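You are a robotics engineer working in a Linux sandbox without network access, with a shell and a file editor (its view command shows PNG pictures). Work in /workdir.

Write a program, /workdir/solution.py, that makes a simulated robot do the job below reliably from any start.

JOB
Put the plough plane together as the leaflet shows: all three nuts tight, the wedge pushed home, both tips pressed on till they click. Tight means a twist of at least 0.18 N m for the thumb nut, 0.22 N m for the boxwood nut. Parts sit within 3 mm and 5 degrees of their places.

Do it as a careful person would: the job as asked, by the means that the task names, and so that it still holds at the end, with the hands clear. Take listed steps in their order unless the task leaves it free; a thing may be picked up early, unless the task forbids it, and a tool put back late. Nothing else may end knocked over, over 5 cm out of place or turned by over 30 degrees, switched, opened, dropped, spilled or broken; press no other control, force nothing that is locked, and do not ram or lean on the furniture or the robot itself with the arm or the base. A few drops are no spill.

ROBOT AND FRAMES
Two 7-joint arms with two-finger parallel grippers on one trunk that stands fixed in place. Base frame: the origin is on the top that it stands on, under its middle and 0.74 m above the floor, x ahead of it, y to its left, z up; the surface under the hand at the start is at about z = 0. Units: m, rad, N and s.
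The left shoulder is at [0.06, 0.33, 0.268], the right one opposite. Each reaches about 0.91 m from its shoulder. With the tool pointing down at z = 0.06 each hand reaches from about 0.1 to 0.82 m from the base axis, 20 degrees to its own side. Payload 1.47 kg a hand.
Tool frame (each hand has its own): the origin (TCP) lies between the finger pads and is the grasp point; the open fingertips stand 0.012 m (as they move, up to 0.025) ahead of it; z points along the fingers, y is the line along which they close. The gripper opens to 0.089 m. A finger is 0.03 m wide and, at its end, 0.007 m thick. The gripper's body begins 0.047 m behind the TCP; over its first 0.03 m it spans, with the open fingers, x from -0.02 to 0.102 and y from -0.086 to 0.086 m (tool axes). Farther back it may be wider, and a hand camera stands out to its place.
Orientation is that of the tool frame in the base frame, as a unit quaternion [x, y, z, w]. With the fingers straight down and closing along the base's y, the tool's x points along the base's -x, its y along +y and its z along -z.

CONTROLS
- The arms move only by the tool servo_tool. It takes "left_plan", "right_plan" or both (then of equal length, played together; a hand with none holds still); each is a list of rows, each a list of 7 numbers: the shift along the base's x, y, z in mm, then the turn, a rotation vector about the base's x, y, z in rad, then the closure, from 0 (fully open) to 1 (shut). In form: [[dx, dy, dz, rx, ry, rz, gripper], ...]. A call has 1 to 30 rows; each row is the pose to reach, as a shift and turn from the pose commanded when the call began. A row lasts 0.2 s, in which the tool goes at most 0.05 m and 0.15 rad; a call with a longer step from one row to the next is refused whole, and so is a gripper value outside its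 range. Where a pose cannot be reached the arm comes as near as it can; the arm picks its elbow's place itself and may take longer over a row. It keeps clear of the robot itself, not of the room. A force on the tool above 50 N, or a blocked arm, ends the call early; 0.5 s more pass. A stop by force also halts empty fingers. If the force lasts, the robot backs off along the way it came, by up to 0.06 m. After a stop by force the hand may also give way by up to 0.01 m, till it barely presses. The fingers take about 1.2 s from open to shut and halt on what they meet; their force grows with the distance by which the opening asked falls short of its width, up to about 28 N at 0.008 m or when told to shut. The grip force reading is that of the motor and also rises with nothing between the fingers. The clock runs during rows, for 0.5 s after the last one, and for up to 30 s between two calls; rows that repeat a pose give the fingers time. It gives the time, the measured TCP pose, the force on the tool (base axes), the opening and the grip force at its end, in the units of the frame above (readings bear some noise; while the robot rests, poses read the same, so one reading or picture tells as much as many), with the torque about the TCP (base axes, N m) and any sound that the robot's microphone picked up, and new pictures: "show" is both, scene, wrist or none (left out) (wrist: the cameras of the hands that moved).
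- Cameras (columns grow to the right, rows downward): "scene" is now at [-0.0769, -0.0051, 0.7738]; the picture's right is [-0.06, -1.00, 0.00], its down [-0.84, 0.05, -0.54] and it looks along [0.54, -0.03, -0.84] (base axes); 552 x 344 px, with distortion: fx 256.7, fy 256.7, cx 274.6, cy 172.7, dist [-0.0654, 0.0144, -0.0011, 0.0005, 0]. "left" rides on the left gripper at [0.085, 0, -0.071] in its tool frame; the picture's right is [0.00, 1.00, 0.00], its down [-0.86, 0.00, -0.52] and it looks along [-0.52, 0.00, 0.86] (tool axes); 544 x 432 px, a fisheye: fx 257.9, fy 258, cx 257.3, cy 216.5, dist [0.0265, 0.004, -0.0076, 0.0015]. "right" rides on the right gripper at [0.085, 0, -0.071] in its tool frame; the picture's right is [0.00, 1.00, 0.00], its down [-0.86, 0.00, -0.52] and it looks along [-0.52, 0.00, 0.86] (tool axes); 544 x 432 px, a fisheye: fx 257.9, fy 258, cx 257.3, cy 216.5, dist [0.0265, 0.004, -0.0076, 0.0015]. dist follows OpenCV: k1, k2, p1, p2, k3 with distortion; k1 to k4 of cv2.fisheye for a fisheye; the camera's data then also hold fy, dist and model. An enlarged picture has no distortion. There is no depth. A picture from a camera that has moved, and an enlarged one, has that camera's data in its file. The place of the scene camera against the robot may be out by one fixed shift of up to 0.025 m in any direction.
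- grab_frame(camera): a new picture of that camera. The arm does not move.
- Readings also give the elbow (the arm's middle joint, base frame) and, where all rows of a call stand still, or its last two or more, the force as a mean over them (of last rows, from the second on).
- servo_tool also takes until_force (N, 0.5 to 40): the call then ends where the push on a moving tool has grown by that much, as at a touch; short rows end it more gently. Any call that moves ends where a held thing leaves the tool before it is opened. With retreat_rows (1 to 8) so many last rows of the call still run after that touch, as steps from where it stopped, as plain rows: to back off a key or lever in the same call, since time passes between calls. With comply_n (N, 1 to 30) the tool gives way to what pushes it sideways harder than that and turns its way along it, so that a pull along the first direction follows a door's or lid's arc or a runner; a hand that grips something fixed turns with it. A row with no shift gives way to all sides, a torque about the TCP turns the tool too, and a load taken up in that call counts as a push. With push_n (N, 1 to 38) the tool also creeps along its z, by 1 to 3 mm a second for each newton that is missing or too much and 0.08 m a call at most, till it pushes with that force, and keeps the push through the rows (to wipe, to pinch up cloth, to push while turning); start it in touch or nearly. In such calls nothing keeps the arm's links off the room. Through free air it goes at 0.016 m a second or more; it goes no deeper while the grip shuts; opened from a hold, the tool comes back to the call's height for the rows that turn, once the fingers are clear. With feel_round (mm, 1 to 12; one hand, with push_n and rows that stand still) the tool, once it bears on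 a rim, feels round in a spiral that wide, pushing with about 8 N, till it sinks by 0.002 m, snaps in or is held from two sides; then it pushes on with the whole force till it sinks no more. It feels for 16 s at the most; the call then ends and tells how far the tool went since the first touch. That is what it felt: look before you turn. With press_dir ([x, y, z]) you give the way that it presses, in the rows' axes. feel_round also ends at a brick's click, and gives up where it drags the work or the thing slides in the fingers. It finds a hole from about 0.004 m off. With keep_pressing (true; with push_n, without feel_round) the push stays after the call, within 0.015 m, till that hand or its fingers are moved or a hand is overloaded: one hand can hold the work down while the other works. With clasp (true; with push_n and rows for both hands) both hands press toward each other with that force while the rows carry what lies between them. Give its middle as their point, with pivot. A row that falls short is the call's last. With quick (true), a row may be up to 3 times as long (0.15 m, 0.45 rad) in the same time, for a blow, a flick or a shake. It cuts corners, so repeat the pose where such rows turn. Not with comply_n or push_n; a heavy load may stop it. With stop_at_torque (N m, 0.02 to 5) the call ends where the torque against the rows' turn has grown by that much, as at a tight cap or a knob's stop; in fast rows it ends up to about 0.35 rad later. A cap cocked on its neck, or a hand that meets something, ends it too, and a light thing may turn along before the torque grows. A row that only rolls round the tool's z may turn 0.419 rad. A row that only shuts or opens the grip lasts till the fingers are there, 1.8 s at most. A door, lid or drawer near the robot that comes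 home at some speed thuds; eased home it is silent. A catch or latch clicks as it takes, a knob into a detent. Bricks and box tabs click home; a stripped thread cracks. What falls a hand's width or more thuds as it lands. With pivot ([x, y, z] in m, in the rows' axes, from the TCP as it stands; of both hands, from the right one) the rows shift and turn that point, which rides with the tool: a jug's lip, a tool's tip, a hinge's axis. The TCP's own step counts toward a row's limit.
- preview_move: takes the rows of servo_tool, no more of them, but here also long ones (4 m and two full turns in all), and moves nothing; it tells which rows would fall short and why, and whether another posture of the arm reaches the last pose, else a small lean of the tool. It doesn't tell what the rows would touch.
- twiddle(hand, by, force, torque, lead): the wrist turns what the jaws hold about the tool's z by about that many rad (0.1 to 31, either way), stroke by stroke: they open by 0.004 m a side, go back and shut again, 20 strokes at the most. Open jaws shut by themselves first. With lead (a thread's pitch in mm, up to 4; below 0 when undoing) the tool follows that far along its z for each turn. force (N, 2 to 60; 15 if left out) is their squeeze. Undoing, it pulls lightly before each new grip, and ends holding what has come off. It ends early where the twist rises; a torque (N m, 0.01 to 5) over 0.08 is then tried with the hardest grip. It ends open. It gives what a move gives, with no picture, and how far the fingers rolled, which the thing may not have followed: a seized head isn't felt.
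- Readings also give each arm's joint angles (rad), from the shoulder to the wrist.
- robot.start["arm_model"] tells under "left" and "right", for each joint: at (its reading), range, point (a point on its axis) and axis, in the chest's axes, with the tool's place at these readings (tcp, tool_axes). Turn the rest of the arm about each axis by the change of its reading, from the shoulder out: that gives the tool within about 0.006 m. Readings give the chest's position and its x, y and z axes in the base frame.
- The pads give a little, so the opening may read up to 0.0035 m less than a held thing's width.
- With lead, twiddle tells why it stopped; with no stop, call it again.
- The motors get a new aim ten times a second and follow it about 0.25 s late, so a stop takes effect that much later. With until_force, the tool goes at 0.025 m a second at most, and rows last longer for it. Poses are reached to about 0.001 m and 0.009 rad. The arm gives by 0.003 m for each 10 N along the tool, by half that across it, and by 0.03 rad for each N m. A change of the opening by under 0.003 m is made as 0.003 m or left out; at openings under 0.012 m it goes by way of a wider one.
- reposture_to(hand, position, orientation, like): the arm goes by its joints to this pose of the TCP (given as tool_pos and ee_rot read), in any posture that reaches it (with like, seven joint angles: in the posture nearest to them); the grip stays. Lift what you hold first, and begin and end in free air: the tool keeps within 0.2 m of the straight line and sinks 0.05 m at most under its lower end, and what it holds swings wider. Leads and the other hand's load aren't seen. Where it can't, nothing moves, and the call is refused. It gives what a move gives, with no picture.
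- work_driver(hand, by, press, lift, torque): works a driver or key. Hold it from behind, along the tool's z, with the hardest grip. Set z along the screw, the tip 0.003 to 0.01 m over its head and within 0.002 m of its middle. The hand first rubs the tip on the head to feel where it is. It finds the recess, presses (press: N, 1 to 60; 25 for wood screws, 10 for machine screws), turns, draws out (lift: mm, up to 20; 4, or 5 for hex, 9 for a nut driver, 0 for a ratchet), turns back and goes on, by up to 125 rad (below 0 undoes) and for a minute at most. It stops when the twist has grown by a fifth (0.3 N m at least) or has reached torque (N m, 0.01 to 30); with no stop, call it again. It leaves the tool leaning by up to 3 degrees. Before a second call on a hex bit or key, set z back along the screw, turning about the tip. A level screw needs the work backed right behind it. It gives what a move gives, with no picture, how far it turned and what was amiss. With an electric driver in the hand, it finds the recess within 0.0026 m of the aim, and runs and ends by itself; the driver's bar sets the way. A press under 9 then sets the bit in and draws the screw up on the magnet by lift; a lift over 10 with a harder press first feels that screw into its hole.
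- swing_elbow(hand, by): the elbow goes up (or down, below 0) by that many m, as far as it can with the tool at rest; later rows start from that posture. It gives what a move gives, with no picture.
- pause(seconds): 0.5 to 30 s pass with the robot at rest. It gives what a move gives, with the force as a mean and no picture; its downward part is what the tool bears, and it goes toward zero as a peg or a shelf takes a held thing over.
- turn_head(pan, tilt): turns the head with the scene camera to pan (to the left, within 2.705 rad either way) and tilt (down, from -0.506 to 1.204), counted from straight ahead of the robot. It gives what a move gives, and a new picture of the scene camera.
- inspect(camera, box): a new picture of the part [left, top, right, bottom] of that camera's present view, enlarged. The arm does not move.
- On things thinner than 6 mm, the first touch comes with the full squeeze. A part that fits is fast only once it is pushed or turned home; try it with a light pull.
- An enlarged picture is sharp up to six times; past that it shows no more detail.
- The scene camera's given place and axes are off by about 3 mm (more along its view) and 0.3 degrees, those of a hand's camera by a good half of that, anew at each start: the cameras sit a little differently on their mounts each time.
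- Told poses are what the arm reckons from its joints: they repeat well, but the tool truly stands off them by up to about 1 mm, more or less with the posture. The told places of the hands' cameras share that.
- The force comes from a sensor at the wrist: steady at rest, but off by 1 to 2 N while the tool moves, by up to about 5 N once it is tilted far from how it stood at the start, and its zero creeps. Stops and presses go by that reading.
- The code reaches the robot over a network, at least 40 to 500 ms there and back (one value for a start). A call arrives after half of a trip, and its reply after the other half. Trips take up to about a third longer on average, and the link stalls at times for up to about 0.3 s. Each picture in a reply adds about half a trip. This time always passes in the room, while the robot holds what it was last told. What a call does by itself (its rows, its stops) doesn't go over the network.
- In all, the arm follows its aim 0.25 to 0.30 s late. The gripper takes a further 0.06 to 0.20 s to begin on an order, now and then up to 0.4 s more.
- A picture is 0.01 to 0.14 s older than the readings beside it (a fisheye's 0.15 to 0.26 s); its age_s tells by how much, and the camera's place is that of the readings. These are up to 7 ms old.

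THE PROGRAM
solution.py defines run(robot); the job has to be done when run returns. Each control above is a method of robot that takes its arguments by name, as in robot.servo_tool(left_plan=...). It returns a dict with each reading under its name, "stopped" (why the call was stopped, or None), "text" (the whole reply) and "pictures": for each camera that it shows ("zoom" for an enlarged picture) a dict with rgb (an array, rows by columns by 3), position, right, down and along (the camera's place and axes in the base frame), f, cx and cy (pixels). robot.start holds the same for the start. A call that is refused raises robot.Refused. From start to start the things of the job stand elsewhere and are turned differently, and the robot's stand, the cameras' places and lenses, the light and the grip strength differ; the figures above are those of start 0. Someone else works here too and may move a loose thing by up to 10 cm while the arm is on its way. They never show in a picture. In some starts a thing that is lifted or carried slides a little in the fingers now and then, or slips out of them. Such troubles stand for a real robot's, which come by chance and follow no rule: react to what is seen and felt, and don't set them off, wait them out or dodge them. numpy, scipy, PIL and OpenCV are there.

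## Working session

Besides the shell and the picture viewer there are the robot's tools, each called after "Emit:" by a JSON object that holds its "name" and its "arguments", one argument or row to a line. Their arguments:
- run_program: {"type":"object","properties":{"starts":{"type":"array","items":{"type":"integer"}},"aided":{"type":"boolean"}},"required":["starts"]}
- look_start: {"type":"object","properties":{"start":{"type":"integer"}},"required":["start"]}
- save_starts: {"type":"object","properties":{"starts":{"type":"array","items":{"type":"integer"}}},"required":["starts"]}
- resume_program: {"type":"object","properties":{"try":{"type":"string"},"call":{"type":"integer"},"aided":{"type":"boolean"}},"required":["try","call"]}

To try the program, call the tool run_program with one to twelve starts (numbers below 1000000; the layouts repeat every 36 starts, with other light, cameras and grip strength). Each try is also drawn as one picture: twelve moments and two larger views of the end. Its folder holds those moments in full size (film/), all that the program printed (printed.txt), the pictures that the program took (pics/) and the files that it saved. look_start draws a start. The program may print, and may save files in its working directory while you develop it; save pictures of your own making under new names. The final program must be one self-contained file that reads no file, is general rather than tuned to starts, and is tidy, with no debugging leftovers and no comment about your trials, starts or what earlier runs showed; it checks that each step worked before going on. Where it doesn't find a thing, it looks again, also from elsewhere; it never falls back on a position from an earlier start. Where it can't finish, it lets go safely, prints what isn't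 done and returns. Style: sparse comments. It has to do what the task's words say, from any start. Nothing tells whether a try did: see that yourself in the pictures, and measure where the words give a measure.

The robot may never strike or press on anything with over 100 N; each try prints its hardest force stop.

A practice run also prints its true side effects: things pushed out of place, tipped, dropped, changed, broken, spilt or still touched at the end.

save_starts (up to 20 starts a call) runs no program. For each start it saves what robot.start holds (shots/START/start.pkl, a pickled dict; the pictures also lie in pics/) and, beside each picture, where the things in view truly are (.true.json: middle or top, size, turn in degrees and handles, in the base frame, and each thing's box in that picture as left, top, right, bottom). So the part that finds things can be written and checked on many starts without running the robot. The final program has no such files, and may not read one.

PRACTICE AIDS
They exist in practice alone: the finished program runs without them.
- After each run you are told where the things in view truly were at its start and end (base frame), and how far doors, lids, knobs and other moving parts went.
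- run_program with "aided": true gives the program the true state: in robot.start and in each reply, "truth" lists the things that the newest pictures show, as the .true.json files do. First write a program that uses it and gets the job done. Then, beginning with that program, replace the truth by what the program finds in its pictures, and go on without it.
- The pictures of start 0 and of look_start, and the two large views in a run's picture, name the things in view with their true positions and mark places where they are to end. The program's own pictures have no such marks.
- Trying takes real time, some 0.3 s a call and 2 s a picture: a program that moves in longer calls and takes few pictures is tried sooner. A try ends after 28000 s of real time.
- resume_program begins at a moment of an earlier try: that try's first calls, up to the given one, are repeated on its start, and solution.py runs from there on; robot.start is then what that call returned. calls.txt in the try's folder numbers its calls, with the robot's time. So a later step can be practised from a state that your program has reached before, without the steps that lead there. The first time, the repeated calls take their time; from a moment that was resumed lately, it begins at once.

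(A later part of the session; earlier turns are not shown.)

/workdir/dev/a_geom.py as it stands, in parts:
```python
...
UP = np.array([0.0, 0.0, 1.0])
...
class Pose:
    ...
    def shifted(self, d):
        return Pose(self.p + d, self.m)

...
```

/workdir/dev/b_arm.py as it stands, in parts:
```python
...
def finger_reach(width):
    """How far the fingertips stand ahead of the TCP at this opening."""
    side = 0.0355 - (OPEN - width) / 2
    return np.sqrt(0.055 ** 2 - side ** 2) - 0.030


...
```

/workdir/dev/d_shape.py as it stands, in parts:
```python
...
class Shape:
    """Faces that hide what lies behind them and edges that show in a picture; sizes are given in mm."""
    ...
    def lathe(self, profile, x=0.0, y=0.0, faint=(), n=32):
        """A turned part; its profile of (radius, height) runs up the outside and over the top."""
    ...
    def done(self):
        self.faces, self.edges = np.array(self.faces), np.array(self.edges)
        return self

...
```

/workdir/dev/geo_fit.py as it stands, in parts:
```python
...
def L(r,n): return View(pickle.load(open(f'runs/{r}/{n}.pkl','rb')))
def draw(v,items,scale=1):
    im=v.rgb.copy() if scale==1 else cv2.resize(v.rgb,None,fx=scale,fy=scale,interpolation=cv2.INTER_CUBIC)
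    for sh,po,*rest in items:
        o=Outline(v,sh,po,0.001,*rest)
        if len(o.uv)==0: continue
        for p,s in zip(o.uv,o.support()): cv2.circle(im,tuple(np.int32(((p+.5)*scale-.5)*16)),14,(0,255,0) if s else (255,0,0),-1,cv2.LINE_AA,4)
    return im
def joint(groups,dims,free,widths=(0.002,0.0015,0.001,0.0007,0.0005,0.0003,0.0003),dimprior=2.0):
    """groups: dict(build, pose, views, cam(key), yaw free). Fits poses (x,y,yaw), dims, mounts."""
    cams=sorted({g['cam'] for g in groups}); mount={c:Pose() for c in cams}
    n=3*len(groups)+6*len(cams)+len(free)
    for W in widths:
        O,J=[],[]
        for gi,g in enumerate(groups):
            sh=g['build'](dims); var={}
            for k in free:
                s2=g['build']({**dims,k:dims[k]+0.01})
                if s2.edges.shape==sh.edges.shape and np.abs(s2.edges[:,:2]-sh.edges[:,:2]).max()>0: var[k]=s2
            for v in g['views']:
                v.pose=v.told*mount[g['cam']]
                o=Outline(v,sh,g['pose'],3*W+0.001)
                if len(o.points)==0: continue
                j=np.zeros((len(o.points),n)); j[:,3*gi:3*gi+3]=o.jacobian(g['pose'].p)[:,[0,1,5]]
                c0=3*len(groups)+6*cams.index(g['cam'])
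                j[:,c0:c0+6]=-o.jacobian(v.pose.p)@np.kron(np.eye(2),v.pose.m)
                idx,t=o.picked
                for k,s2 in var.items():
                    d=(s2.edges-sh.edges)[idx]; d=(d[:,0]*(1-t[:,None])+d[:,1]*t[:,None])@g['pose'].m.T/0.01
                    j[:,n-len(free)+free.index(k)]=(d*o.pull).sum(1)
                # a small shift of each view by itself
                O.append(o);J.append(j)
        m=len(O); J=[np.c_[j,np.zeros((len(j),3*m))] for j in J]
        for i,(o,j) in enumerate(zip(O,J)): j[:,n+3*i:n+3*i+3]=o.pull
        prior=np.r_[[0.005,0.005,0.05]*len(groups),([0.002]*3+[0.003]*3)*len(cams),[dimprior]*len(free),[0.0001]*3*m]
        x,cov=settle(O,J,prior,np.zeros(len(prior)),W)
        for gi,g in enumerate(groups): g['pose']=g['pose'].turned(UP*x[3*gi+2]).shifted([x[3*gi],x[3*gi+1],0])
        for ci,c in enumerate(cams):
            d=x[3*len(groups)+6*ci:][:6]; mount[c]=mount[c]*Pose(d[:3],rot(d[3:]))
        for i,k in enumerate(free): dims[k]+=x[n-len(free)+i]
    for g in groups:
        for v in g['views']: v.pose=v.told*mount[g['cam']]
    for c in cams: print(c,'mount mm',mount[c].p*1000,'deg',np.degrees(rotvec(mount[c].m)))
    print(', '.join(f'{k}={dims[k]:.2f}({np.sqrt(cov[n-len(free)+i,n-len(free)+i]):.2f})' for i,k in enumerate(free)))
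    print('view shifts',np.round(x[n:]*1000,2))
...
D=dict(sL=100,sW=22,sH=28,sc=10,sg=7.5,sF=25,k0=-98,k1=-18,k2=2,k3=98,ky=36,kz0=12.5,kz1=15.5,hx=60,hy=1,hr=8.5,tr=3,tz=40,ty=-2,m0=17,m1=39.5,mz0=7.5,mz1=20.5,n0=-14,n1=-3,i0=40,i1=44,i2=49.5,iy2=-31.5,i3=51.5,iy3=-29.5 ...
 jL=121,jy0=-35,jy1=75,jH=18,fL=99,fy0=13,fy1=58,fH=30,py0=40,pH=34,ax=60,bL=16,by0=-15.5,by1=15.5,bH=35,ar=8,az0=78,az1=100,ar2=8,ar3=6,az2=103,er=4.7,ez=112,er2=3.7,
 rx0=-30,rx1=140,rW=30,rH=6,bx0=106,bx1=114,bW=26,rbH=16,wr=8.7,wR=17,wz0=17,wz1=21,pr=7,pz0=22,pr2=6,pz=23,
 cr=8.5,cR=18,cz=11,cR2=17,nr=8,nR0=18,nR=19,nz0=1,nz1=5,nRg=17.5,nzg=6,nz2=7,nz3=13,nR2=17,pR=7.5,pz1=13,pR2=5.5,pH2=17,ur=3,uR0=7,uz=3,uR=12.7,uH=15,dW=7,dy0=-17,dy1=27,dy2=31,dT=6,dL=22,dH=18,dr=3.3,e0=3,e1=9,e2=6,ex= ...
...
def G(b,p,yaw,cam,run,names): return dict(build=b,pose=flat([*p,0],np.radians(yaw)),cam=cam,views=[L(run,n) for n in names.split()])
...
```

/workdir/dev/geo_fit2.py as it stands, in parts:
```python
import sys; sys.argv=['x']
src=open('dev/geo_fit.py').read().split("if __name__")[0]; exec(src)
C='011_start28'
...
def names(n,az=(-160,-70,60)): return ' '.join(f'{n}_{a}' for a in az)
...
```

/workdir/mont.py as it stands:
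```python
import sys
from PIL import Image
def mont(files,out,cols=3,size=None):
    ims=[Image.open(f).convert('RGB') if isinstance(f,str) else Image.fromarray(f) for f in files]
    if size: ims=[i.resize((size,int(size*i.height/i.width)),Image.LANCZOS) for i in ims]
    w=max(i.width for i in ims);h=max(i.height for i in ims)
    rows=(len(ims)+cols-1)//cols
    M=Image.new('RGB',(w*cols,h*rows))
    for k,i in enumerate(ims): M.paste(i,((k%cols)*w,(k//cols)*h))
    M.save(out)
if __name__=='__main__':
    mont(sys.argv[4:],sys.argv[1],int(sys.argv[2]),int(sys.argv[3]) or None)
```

View /tmp/m1.png

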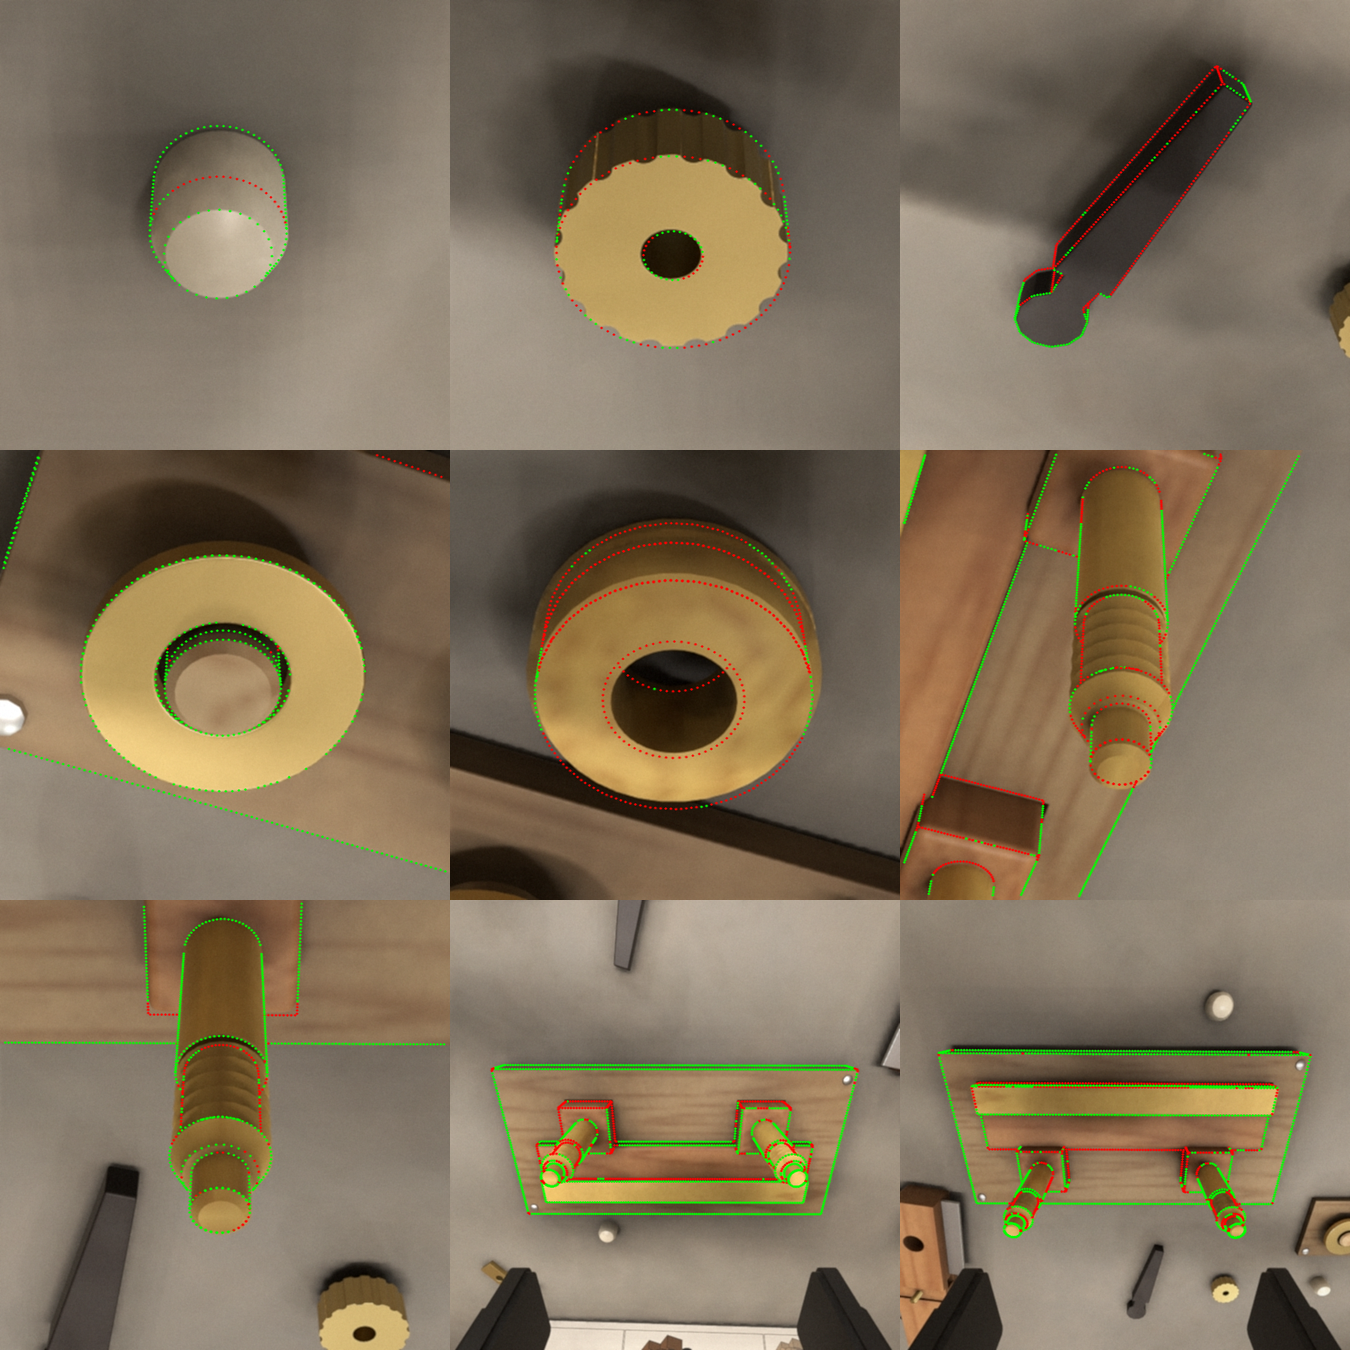

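```bash
cd /workdir; python3 - <<'E'
import json,pickle,numpy as np,cv2
from mont import mont
from PIL import Image
t=json.load(open('shots/28/pics/000_scene.true.json')) if False else None
import glob
f=sorted(glob.glob('shots/28/**/*.true.json',recursive=True)); 
for x in json.load(open(f[-1])) if isinstance(json.load(open(f[-1])),list) else json.load(open(f[-1])).get('things',[]): print(x['name'],x['centre'],x['size'])
def g(n,gam):
    im=np.array(Image.open(f'runs/011_start28/{n}.png')).astype(float)/255
    return np.uint8(255*np.clip(im,0,1)**gam)
mont([g('fi_a',0.4),g('fi_e',0.4),g('nut_-160',0.7),g('nut_60',0.7)],'/tmp/m1.png',2,544)
E
```

```text
plough stock [0.689, 0.094, 0.02] [0.2, 0.068, 0.04]
wedge [0.479, 0.103, 0.006] [0.094, 0.021, 0.011]
depth stop [0.329, -0.2, 0.009] [0.044, 0.048, 0.018]
spacer collar [0.725, -0.13, 0.006] [0.037, 0.037, 0.012]
brass washer [0.305, 0.035, 0.019] [0.035, 0.035, 0.004]
spacer collar [0.805, -0.215, 0.006] [0.037, 0.037, 0.012]
brass washer [0.25, 0.035, 0.019] [0.035, 0.035, 0.004]
thumb nut [0.399, 0.107, 0.008] [0.026, 0.026, 0.015]
boxwood nut [0.15, -0.088, 0.008] [0.039, 0.039, 0.016]
arm tip [0.439, -0.137, 0.009] [0.015, 0.015, 0.017]
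boxwood nut [0.24, -0.022, 0.008] [0.039, 0.039, 0.016]
arm tip [0.301, 0.104, 0.009] [0.015, 0.015, 0.017]
leaflet [0.493, -0.357, 0.133] [0.42, 0.193, 0.265]
plough fence [0.5, -0.056, 0.061] [0.2, 0.074, 0.105]
```

View /tmp/m1.png

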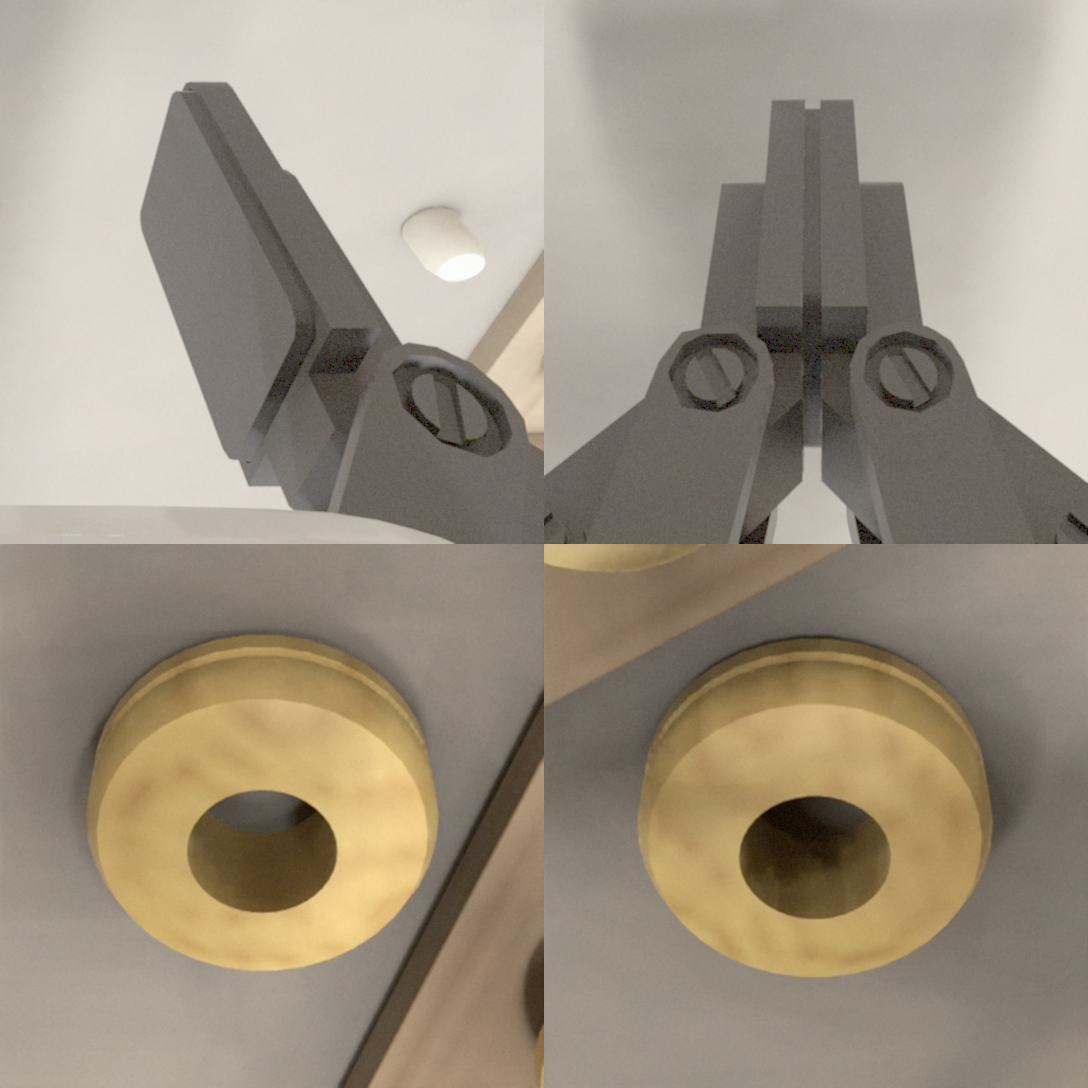

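```bash
cd /workdir; cat > dev/geo_fit3.py <<'E'
src=open('dev/geo_fit2.py').read().split("groups=[G(tip")[0]; exec(src)
def nut(d): return Shape().lathe([(d['nr'],0),(d['nR'],0),(d['nR'],d['nz1']),(d['nRg'],d['nz2']),(d['nR1'],d['nz3']),(d['nR2'],16),(d['nr'],16),(d['nr'],0)],faint=(3,4)).done()
def tip(d): return Shape().lathe([(0,0),(d['pR'],0),(d['pR'],d['pz1']),(d['pR2'],d['pH2']),(0,17)],faint=(2,)).done()
D.update(nr=8.3,nR=19.5,nz1=3,nz2=4,nRg=18.4,nR1=19.5,nz3=12,nR2=18.1,pz1=11,pH2=15,pR=7.7,pR2=6,wz0=17,wz1=21)
def fingers(d,w=88.8,dz=0):
    s=Shape(); h=w/2; t=d['gz']+dz
    for k in(1,-1):
        s.box(-d['gx'],d['gx'],*sorted([k*(h+d['gp']),k*(h+d['gt'])]),t-d['gL'],t)
        s.box(-d['gx2'],d['gx2'],*sorted([k*(h+d['g0']),k*(h+d['gp'])]),t-d['gL']+1,t-d['gd'])
        s.box(-d['gx3'],d['gx3'],*sorted([k*(h+d['gt']),k*(h+d['gt2'])]),t-d['gL'],t-d['gs'])
    return s.done()
D.update(gz=12,gx=15,gp=1,gt=5.5,gL=40,gx2=14,g0=0,gd=1,gx3=10,gt2=10,gs=10)
V={n:L(C,'fi_'+n) for n in 'abcde'}
raw={n:pickle.load(open(f'runs/{C}/fi_{n}.pkl','rb')) for n in 'abcde'}
_,mp,mm=pickle.load(open('/tmp/D2.pkl','rb'))
ims=[]
for n in 'abcde':
    p,m,w=raw[n]['tool']; v=V[n]; v.pose=v.told*Pose(mp,mm); print(w)
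    v.rgb=np.uint8(255*(v.rgb/255.)**0.5)
    ims.append(draw(v,[(fingers(D,w*1000,(finger_reach(w)-0.012)*1000),Pose(p,m))]))
mont([ims[i] for i in(0,1,3,4)],'/tmp/m1.png',2,544)
E
python3 dev/geo_fit3.py
```

```text
0.0888
0.0888
0.0888
0.0304
0.0
```

View /tmp/m1.png

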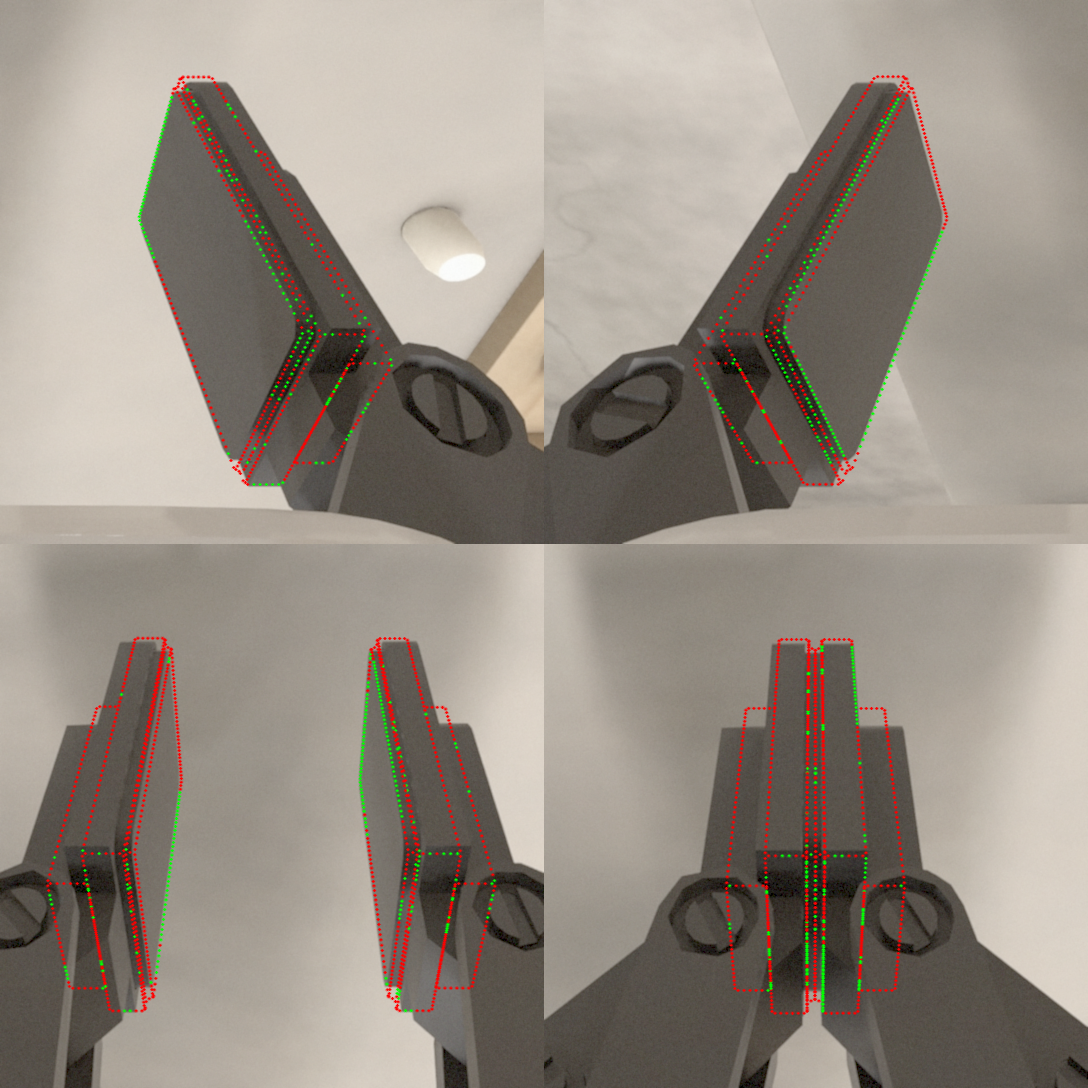

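```bash
cd /workdir; python3 - <<'E'
s=open('dev/geo_fit.py').read()
s=s.replace("prior=np.r_[[0.005,0.005,0.05]*len(groups),","prior=np.r_[np.concatenate([[1e-6]*3 if g.get('fixed') else [0.005,0.005,0.05] for g in groups]),")
s=s.replace("mount={c:Pose() for c in cams}","mount={c:START.get(c,Pose()) for c in cams}").replace("def joint(","START={}\ndef joint(")
s=s.replace("[0.0001]*3*m]","np.concatenate([[o.loose]*3 for o in O])]").replace("O.append(o);J.append(j)","o.loose=0.00005 if g.get('fixed') else 0.0003;O.append(o);J.append(j)")
open('dev/geo_fit.py','w').write(s)
s=open('dev/geo_fit3.py').read().split("ims=[]")[0]
s+='''
START['A']=Pose(mp+[-0.0004,0,0.0005],mm)
D.update(gz=11.7,gt=6.4,gt2=12.3,gs=14,gp=1.3,gz30=12.4,gz0=12.7,bH=37,gx3=10)
def f88(d): return fingers(d)
def f30(d): return fingers(d,30.4,d['gz30'])
def f0(d): return fingers(d,0,d['gz0'])
groups=[G(tip,(.302,.1042),0,'A',C,names('tip')),G(thumb,(.3997,.1068),0,'A',C,names('thumb')),G(wedge,(.4799,.1028),76,'A',C,names('wedge')),G(rack,(.3061,.035),180,'A',C,names('wash')),G(nut,(.2408,-.0222),0,'A',C,names('nut')),
 G(fence,(.5008,-.035),180.1,'A',C,names('arm',(-160,-90,0,90))+' '+names('fence',(90,0,-90)))]
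for b,ns in((f88,'abc'),(f30,'d'),(f0,'e')):
    groups.append(dict(build=b,pose=Pose(*raw[ns[0]]['tool'][:2]),cam='A',views=[V[n] for n in ns],fixed=True))
free=[k for k in D if k not in('wz0','wz1') and any(np.abs(g['build']({**D,k:D[k]+.01}).edges-g['build'](D).edges).max()>0 if g['build']({**D,k:D[k]+.01}).edges.shape==g['build'](D).edges.shape else False for g in groups)]
m=joint(groups,D,free,widths=(0.001,0.0007,0.0005,0.0005,0.0003,0.0003,0.0002),dimprior=0.4)
pickle.dump((D,m['A'].p,m['A'].m),open('/tmp/D3.pkl','wb'))
ims=[draw(v,[(g['build'](D),g['pose'])]) for g in groups for v in g['views']]
mont([ims[i] for i in(0,12,15,22,25,26)],'/tmp/m1.png',3,450)
'''
open('dev/geo_fit3.py','w').write(s)
E
time python3 dev/geo_fit3.py
```

```text
A mount mm [ 0.77  1.11 -0.35] deg [0.08 0.07 0.06]
jL=120.41(0.12), jy0=-35.48(0.05), jy1=75.18(0.08), jH=20.95(0.14), fL=98.10(0.10), fy0=14.27(0.04), fy1=57.35(0.07), fH=29.98(0.13), py0=39.66(0.05), pH=33.77(0.12), ax=59.11(0.06), bL=15.56(0.03), by0=-15.03(0.05), by1=15.59(0.05), bH=39.51(0.11), ar=7.82(0.02), az0=80.00(0.08), az1=101.31(0.06), ar2=7.84(0.03), ar3=5.86(0.03), az2=105.26(0.07), er=4.35(0.03), ez=112.91(0.09), er2=4.36(0.03), rx0=-29.53(0.05), rx1=140.00(0.40), rW=29.52(0.05), rH=7.86(0.06), bx0=105.00(0.40), bx1=115.00(0.40), bW=26.00(0.40), rbH=17.00(0.40), wr=8.39(0.03), wR=17.61(0.03), pr=8.40(0.03), pz0=21.08(0.06), pr2=7.13(0.03), pz=22.91(0.06), nr=9.39(0.04), nR=16.29(0.06), nz1=0.60(0.12), nRg=19.47(0.05), nz2=8.80(0.16), nz3=12.83(0.17), nR2=18.07(0.03), pR=7.70(0.03), pz1=10.92(0.20), pR2=5.95(0.03), pH2=14.87(0.11), ur=3.24(0.03), uR0=7.00(0.40), uz=5.52(0.23), uR=12.74(0.03), uH=15.37(0.21), e0=4.20(0.04), e1=8.94(0.04), e2=5.90(0.09), ex=19.78(0.13), ec=35.79(0.12), eR=10.19(0.03), eH=10.69(0.09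), nR1=19.53(0.05), gz=10.11(0.15), gx=16.17(0.06), gp=1.14(0.02), gt=6.05(0.02), gL=36.55(0.09), gx2=14.42(0.04), g0=-0.40(0.02), gd=-1.74(0.13), gx3=8.19(0.09), gt2=12.84(0.04), gs=8.70(0.15), gz30=11.75(0.09), gz0=11.64(0.10)
view shifts [ 0.1   0.42  0.13 -0.27  0.18  0.23  0.17 -0.61  0.22 -0.14  0.28  0.13  0.05 -0.09 -0.23  0.08 -0.19  0.09  0.62  0.37  0.47 -0.76  0.29  0.31  0.14 -0.66  0.4   0.26  0.1   0.62 -0.38  0.4  -0.05
  0.11 -0.5   0.17 -0.41  0.48 -0.48  0.03 -0.9  -0.42  0.38  0.42 -0.6  -0.26  0.14  0.21 -0.6  -0.04 -0.28 -0.17 -0.42 -0.3  -0.37  0.33 -0.54  0.96 -0.45 -0.18  0.06  0.43 -0.24  0.4   0.01  0.16
 -0.1   0.14  0.03 -0.08 -0.09  0.04 -0.04  0.05 -0.06  0.33  0.01 -0.   -0.06  0.02 -0.  ]
tip [302.03 104.26   0.  ] 0.5586947993865982
thumb [399.6  106.83   0.  ] 1.958241941663497
wedge [480.01 103.45   0.  ] 75.91883219813174
rack [306.04  35.05   0.  ] 179.88991856298722
nut [240.76 -22.65   0.  ] 0.881478996201643
fence [500.22 -35.27   0.  ] 179.94272000176488
f88 [399.4 270.   79.2] 53.13010179955987
f30 [399.5 270.   79.3] 53.13010248327132
f0 [399.5 270.   79.3] 53.13010259287753
real	0m51.448s
user	0m57.387s
sys	0m0.707s
```

```bash
cd /workdir; cat > /tmp/t1.py <<'E'
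src=open('dev/geo_fit3.py').read().split("groups=[G(tip")[0]; exec(src)
g=G(nut,(.2408,-.0222),0,'A',C,names('nut'))
ims=[]
for v in g['views']:
    v.pose=v.told*Pose(mp,mm)
    p,s=fit([v],nut(D),g['pose'],0.002,rise=0.001); print(p.p*1000,s)
    ims.append(draw(v,[(nut(D),p)]))
mont(ims,'/tmp/m1.png',3,450)
E
python3 /tmp/t1.py
```

```text
Traceback (most recent call last):
  File "/tmp/t1.py", line 1, in <module>
    src=open('dev/geo_fit3.py').read().split("groups=[G(tip")[0]; exec(src)
                                                                  ~~~~^^^^^
  File "<string>", line 1
    src=open('dev/geo_fit2.py').read().split("
                                             ^
SyntaxError: unterminated string literal (detected at line 1)
```

```bash
cd /workdir; python3 - <<'E'
a=open('dev/geo_fit.py').read().split("if __name__")[0]
b=open('dev/geo_fit2.py').read().split("groups=[G(tip")[0].split('\n',2)[2]
c=open('dev/geo_fit3.py').read().split('\n',1)[1].split("groups=[G(tip")[0]
a=a.replace("n=3*len(groups)+6*len(cams)+len(free)","n=3*len(groups)+6*len(cams)+len(free)+1")
a=a.replace("idx,t=o.picked","idx,t=o.picked\n                if not g.get('fixed'): j[:,n-len(free)-1]=o.pull[:,2]")
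a=a.replace("[dimprior]*len(free),","[0.001],[dimprior]*len(free),")
a=a.replace("[x[3*gi],x[3*gi+1],0])","[x[3*gi],x[3*gi+1],0 if g.get('fixed') else x[n-len(free)-1]])")
open('dev/geo_lib.py','w').write(a+b+c)
E
rm dev/geo_fit2.py dev/geo_fit3.py; sed -i '1s/.*/exec(open("dev\/geo_lib.py").read())/' /tmp/t1.py; python3 /tmp/t1.py
```

```text
[241.91 -21.93  -0.59] 0.5243619489559165
[240.64 -22.35  -0.06] 0.5127610208816705
[240.28 -23.2   -0.27] 0.5300925925925926
```

View /tmp/m1.png

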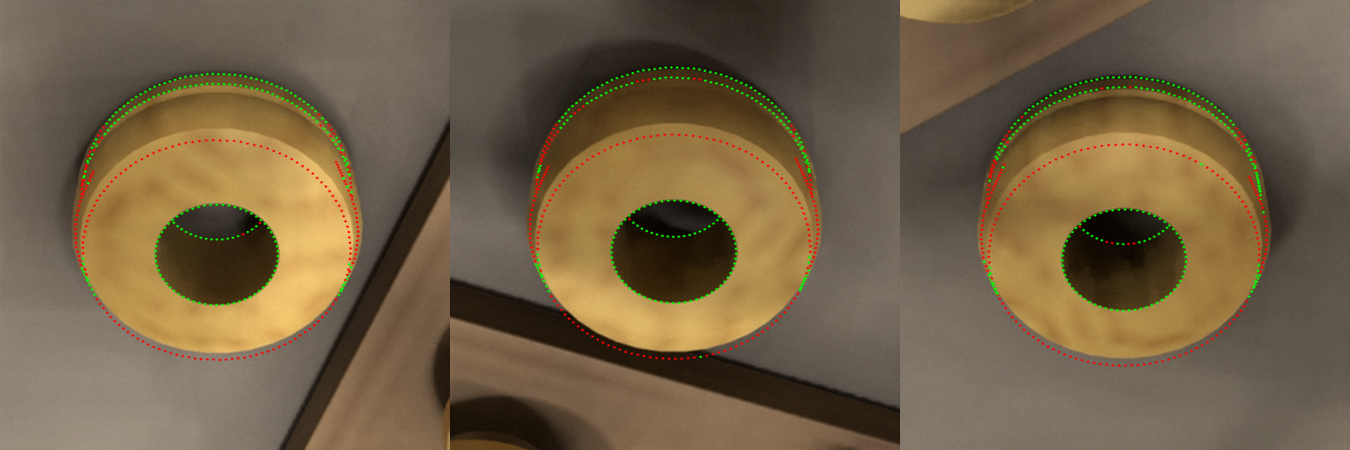

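```bash
cd /workdir; cat > dev/geo_fit3.py <<'E'
exec(open("dev/geo_lib.py").read())
def nut(d): return Shape().lathe([(d['nr'],0),(d['nR'],0),(d['nR'],d['nz1']),(d['nRg'],d['nz2']),(d['nR1'],d['nz3']),(d['nR2'],d['nz4']),(d['nr']+4,16),(d['nr'],16),(d['nr'],0)],faint=(4,6)).done()
START['A']=Pose(mp+[0,0,0.0008],mm)
D.update(nz4=14,nz3=10,nR2=18.5,nz1=2.5,nz2=4,nRg=18.2,gz=12,gt=6.4,gt2=12.3,gs=14,gp=1.3,gz30=12.4,gz0=12.7,bH=38,gx3=10,gL=38,gd=1)
def f88(d): return fingers(d)
def f30(d): return fingers(d,30.4,d['gz30'])
def f0(d): return fingers(d,0,d['gz0'])
groups=[G(tip,(.302,.1042),0,'A',C,names('tip')),G(thumb,(.3997,.1068),0,'A',C,names('thumb')),G(wedge,(.4799,.1028),76,'A',C,names('wedge')),G(rack,(.3061,.035),180,'A',C,names('wash')),G(nut,(.2408,-.0224),0,'A',C,names('nut')),
 G(fence,(.5008,-.035),180.1,'A',C,names('arm',(-160,-90,0,90))+' '+names('fence',(90,0,-90)))]
for g in groups: g['pose']=g['pose'].shifted(-0.0006*UP)
for b,ns in((f88,'abc'),(f30,'d'),(f0,'e')):
    groups.append(dict(build=b,pose=Pose(*raw[ns[0]]['tool'][:2]),cam='A',views=[V[n] for n in ns],fixed=True))
free=[k for k in D if k not in('wz0','wz1','ax','g0','gz','fL','rx0','rW','uH','eH') and any(np.abs(g['build']({**D,k:D[k]+.01}).edges-g['build'](D).edges).max()>0 if g['build']({**D,k:D[k]+.01}).edges.shape==g['build'](D).edges.shape else False for g in groups)]
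m=joint(groups,D,free,widths=(0.0007,0.0005,0.0005,0.0003,0.0003,0.0002),dimprior=0.3)
pickle.dump((D,m['A'].p,m['A'].m),open('/tmp/D3.pkl','wb'))
ims=[draw(v,[(g['build'](D),g['pose'])]) for g in groups for v in g['views']]
mont([ims[i] for i in(0,12,15,22,25,26)],'/tmp/m1.png',3,450)
E
time python3 dev/geo_fit3.py
```

```text
A mount mm [ 0.78  0.92 -2.22] deg [0.19 0.07 0.07]
jL=122.38(0.07), jy0=-36.13(0.04), jy1=76.45(0.06), jH=19.08(0.10), fy0=13.80(0.03), fy1=58.17(0.05), fH=27.50(0.11), py0=40.27(0.04), pH=32.32(0.10), bL=15.78(0.03), by0=-15.28(0.04), by1=15.83(0.04), bH=38.15(0.09), ar=7.94(0.02), az0=79.48(0.08), az1=101.13(0.06), ar2=7.95(0.02), ar3=5.94(0.03), az2=105.14(0.07), er=4.41(0.03), ez=112.90(0.09), er2=4.44(0.03), rx1=140.00(0.30), rH=7.55(0.05), bx0=105.00(0.30), bx1=115.00(0.30), bW=26.00(0.30), rbH=17.00(0.30), wr=8.51(0.03), wR=17.87(0.02), pr=8.54(0.02), pz0=21.12(0.06), pr2=7.24(0.02), pz=22.97(0.06), nr=8.26(0.02), nR=19.61(0.04), nz1=0.78(0.09), nRg=20.13(0.04), nz2=5.11(0.11), nz3=10.78(0.16), nR2=18.50(0.03), pR=7.83(0.03), pz1=10.66(0.18), pR2=6.03(0.03), pH2=14.80(0.11), ur=3.29(0.03), uR0=7.00(0.30), uz=4.96(0.11), uR=12.93(0.02), e0=4.08(0.04), e1=8.91(0.04), e2=6.18(0.09), ex=20.44(0.12), ec=36.76(0.11), eR=10.26(0.03), nR1=19.99(0.05), gx=17.14(0.06), gp=1.14(0.01), gt=6.08(0.02), gL=38.70(0.18), gx2=14.60(0.04), gd=0.39(0.18), gx3=9.26(0.09), gt2=12.75(0.04), gs=13.53(0.20), gz30=10.54(0.10), gz0=13.39(0.11), nz4=13.95(0.05)
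view shifts [ 0.01  0.38  0.13 -0.25  0.17  0.17  0.24 -0.54  0.19 -0.07  0.3   0.21  0.02 -0.01 -0.18  0.04 -0.29  0.14  0.43  0.36  0.57 -0.44  0.02  0.34  0.01 -0.38 -0.27  0.25  0.1   0.37 -0.38  0.4  -0.33
  0.13 -0.5  -0.09  0.35  0.66  0.09 -0.3  -0.26  0.22 -0.05 -0.39  0.07  0.33  0.09  0.26 -0.26  0.08 -0.2  -0.14 -0.58 -0.32 -0.03  0.2  -0.2   0.46 -0.11 -0.47 -0.23  0.46 -0.57 -0.13 -0.12 -0.13
 -0.01  0.01 -0.02  0.02  0.04 -0.01  0.05  0.04  0.03  0.08  0.02  0.01 -0.01  0.02  0.  ]
tip [302.01 104.26  -0.47] -0.1165471526470742
thumb [399.6  106.84  -0.47] 1.939434968472745
wedge [479.69 102.83  -0.47] 75.8010431220241
rack [306.03  35.04  -0.47] 179.88192816665574
nut [240.8  -22.54  -0.47] 1.1713157771293823
fence [500.77 -35.14  -0.47] 179.93531301556786
f88 [399.4 270.   79.2] 53.130101953568456
f30 [399.5 270.   79.3] 53.130102438927494
f0 [399.5 270.   79.3] 53.13010252418803
real	0m45.644s
user	0m50.829s
sys	0m0.516s
```

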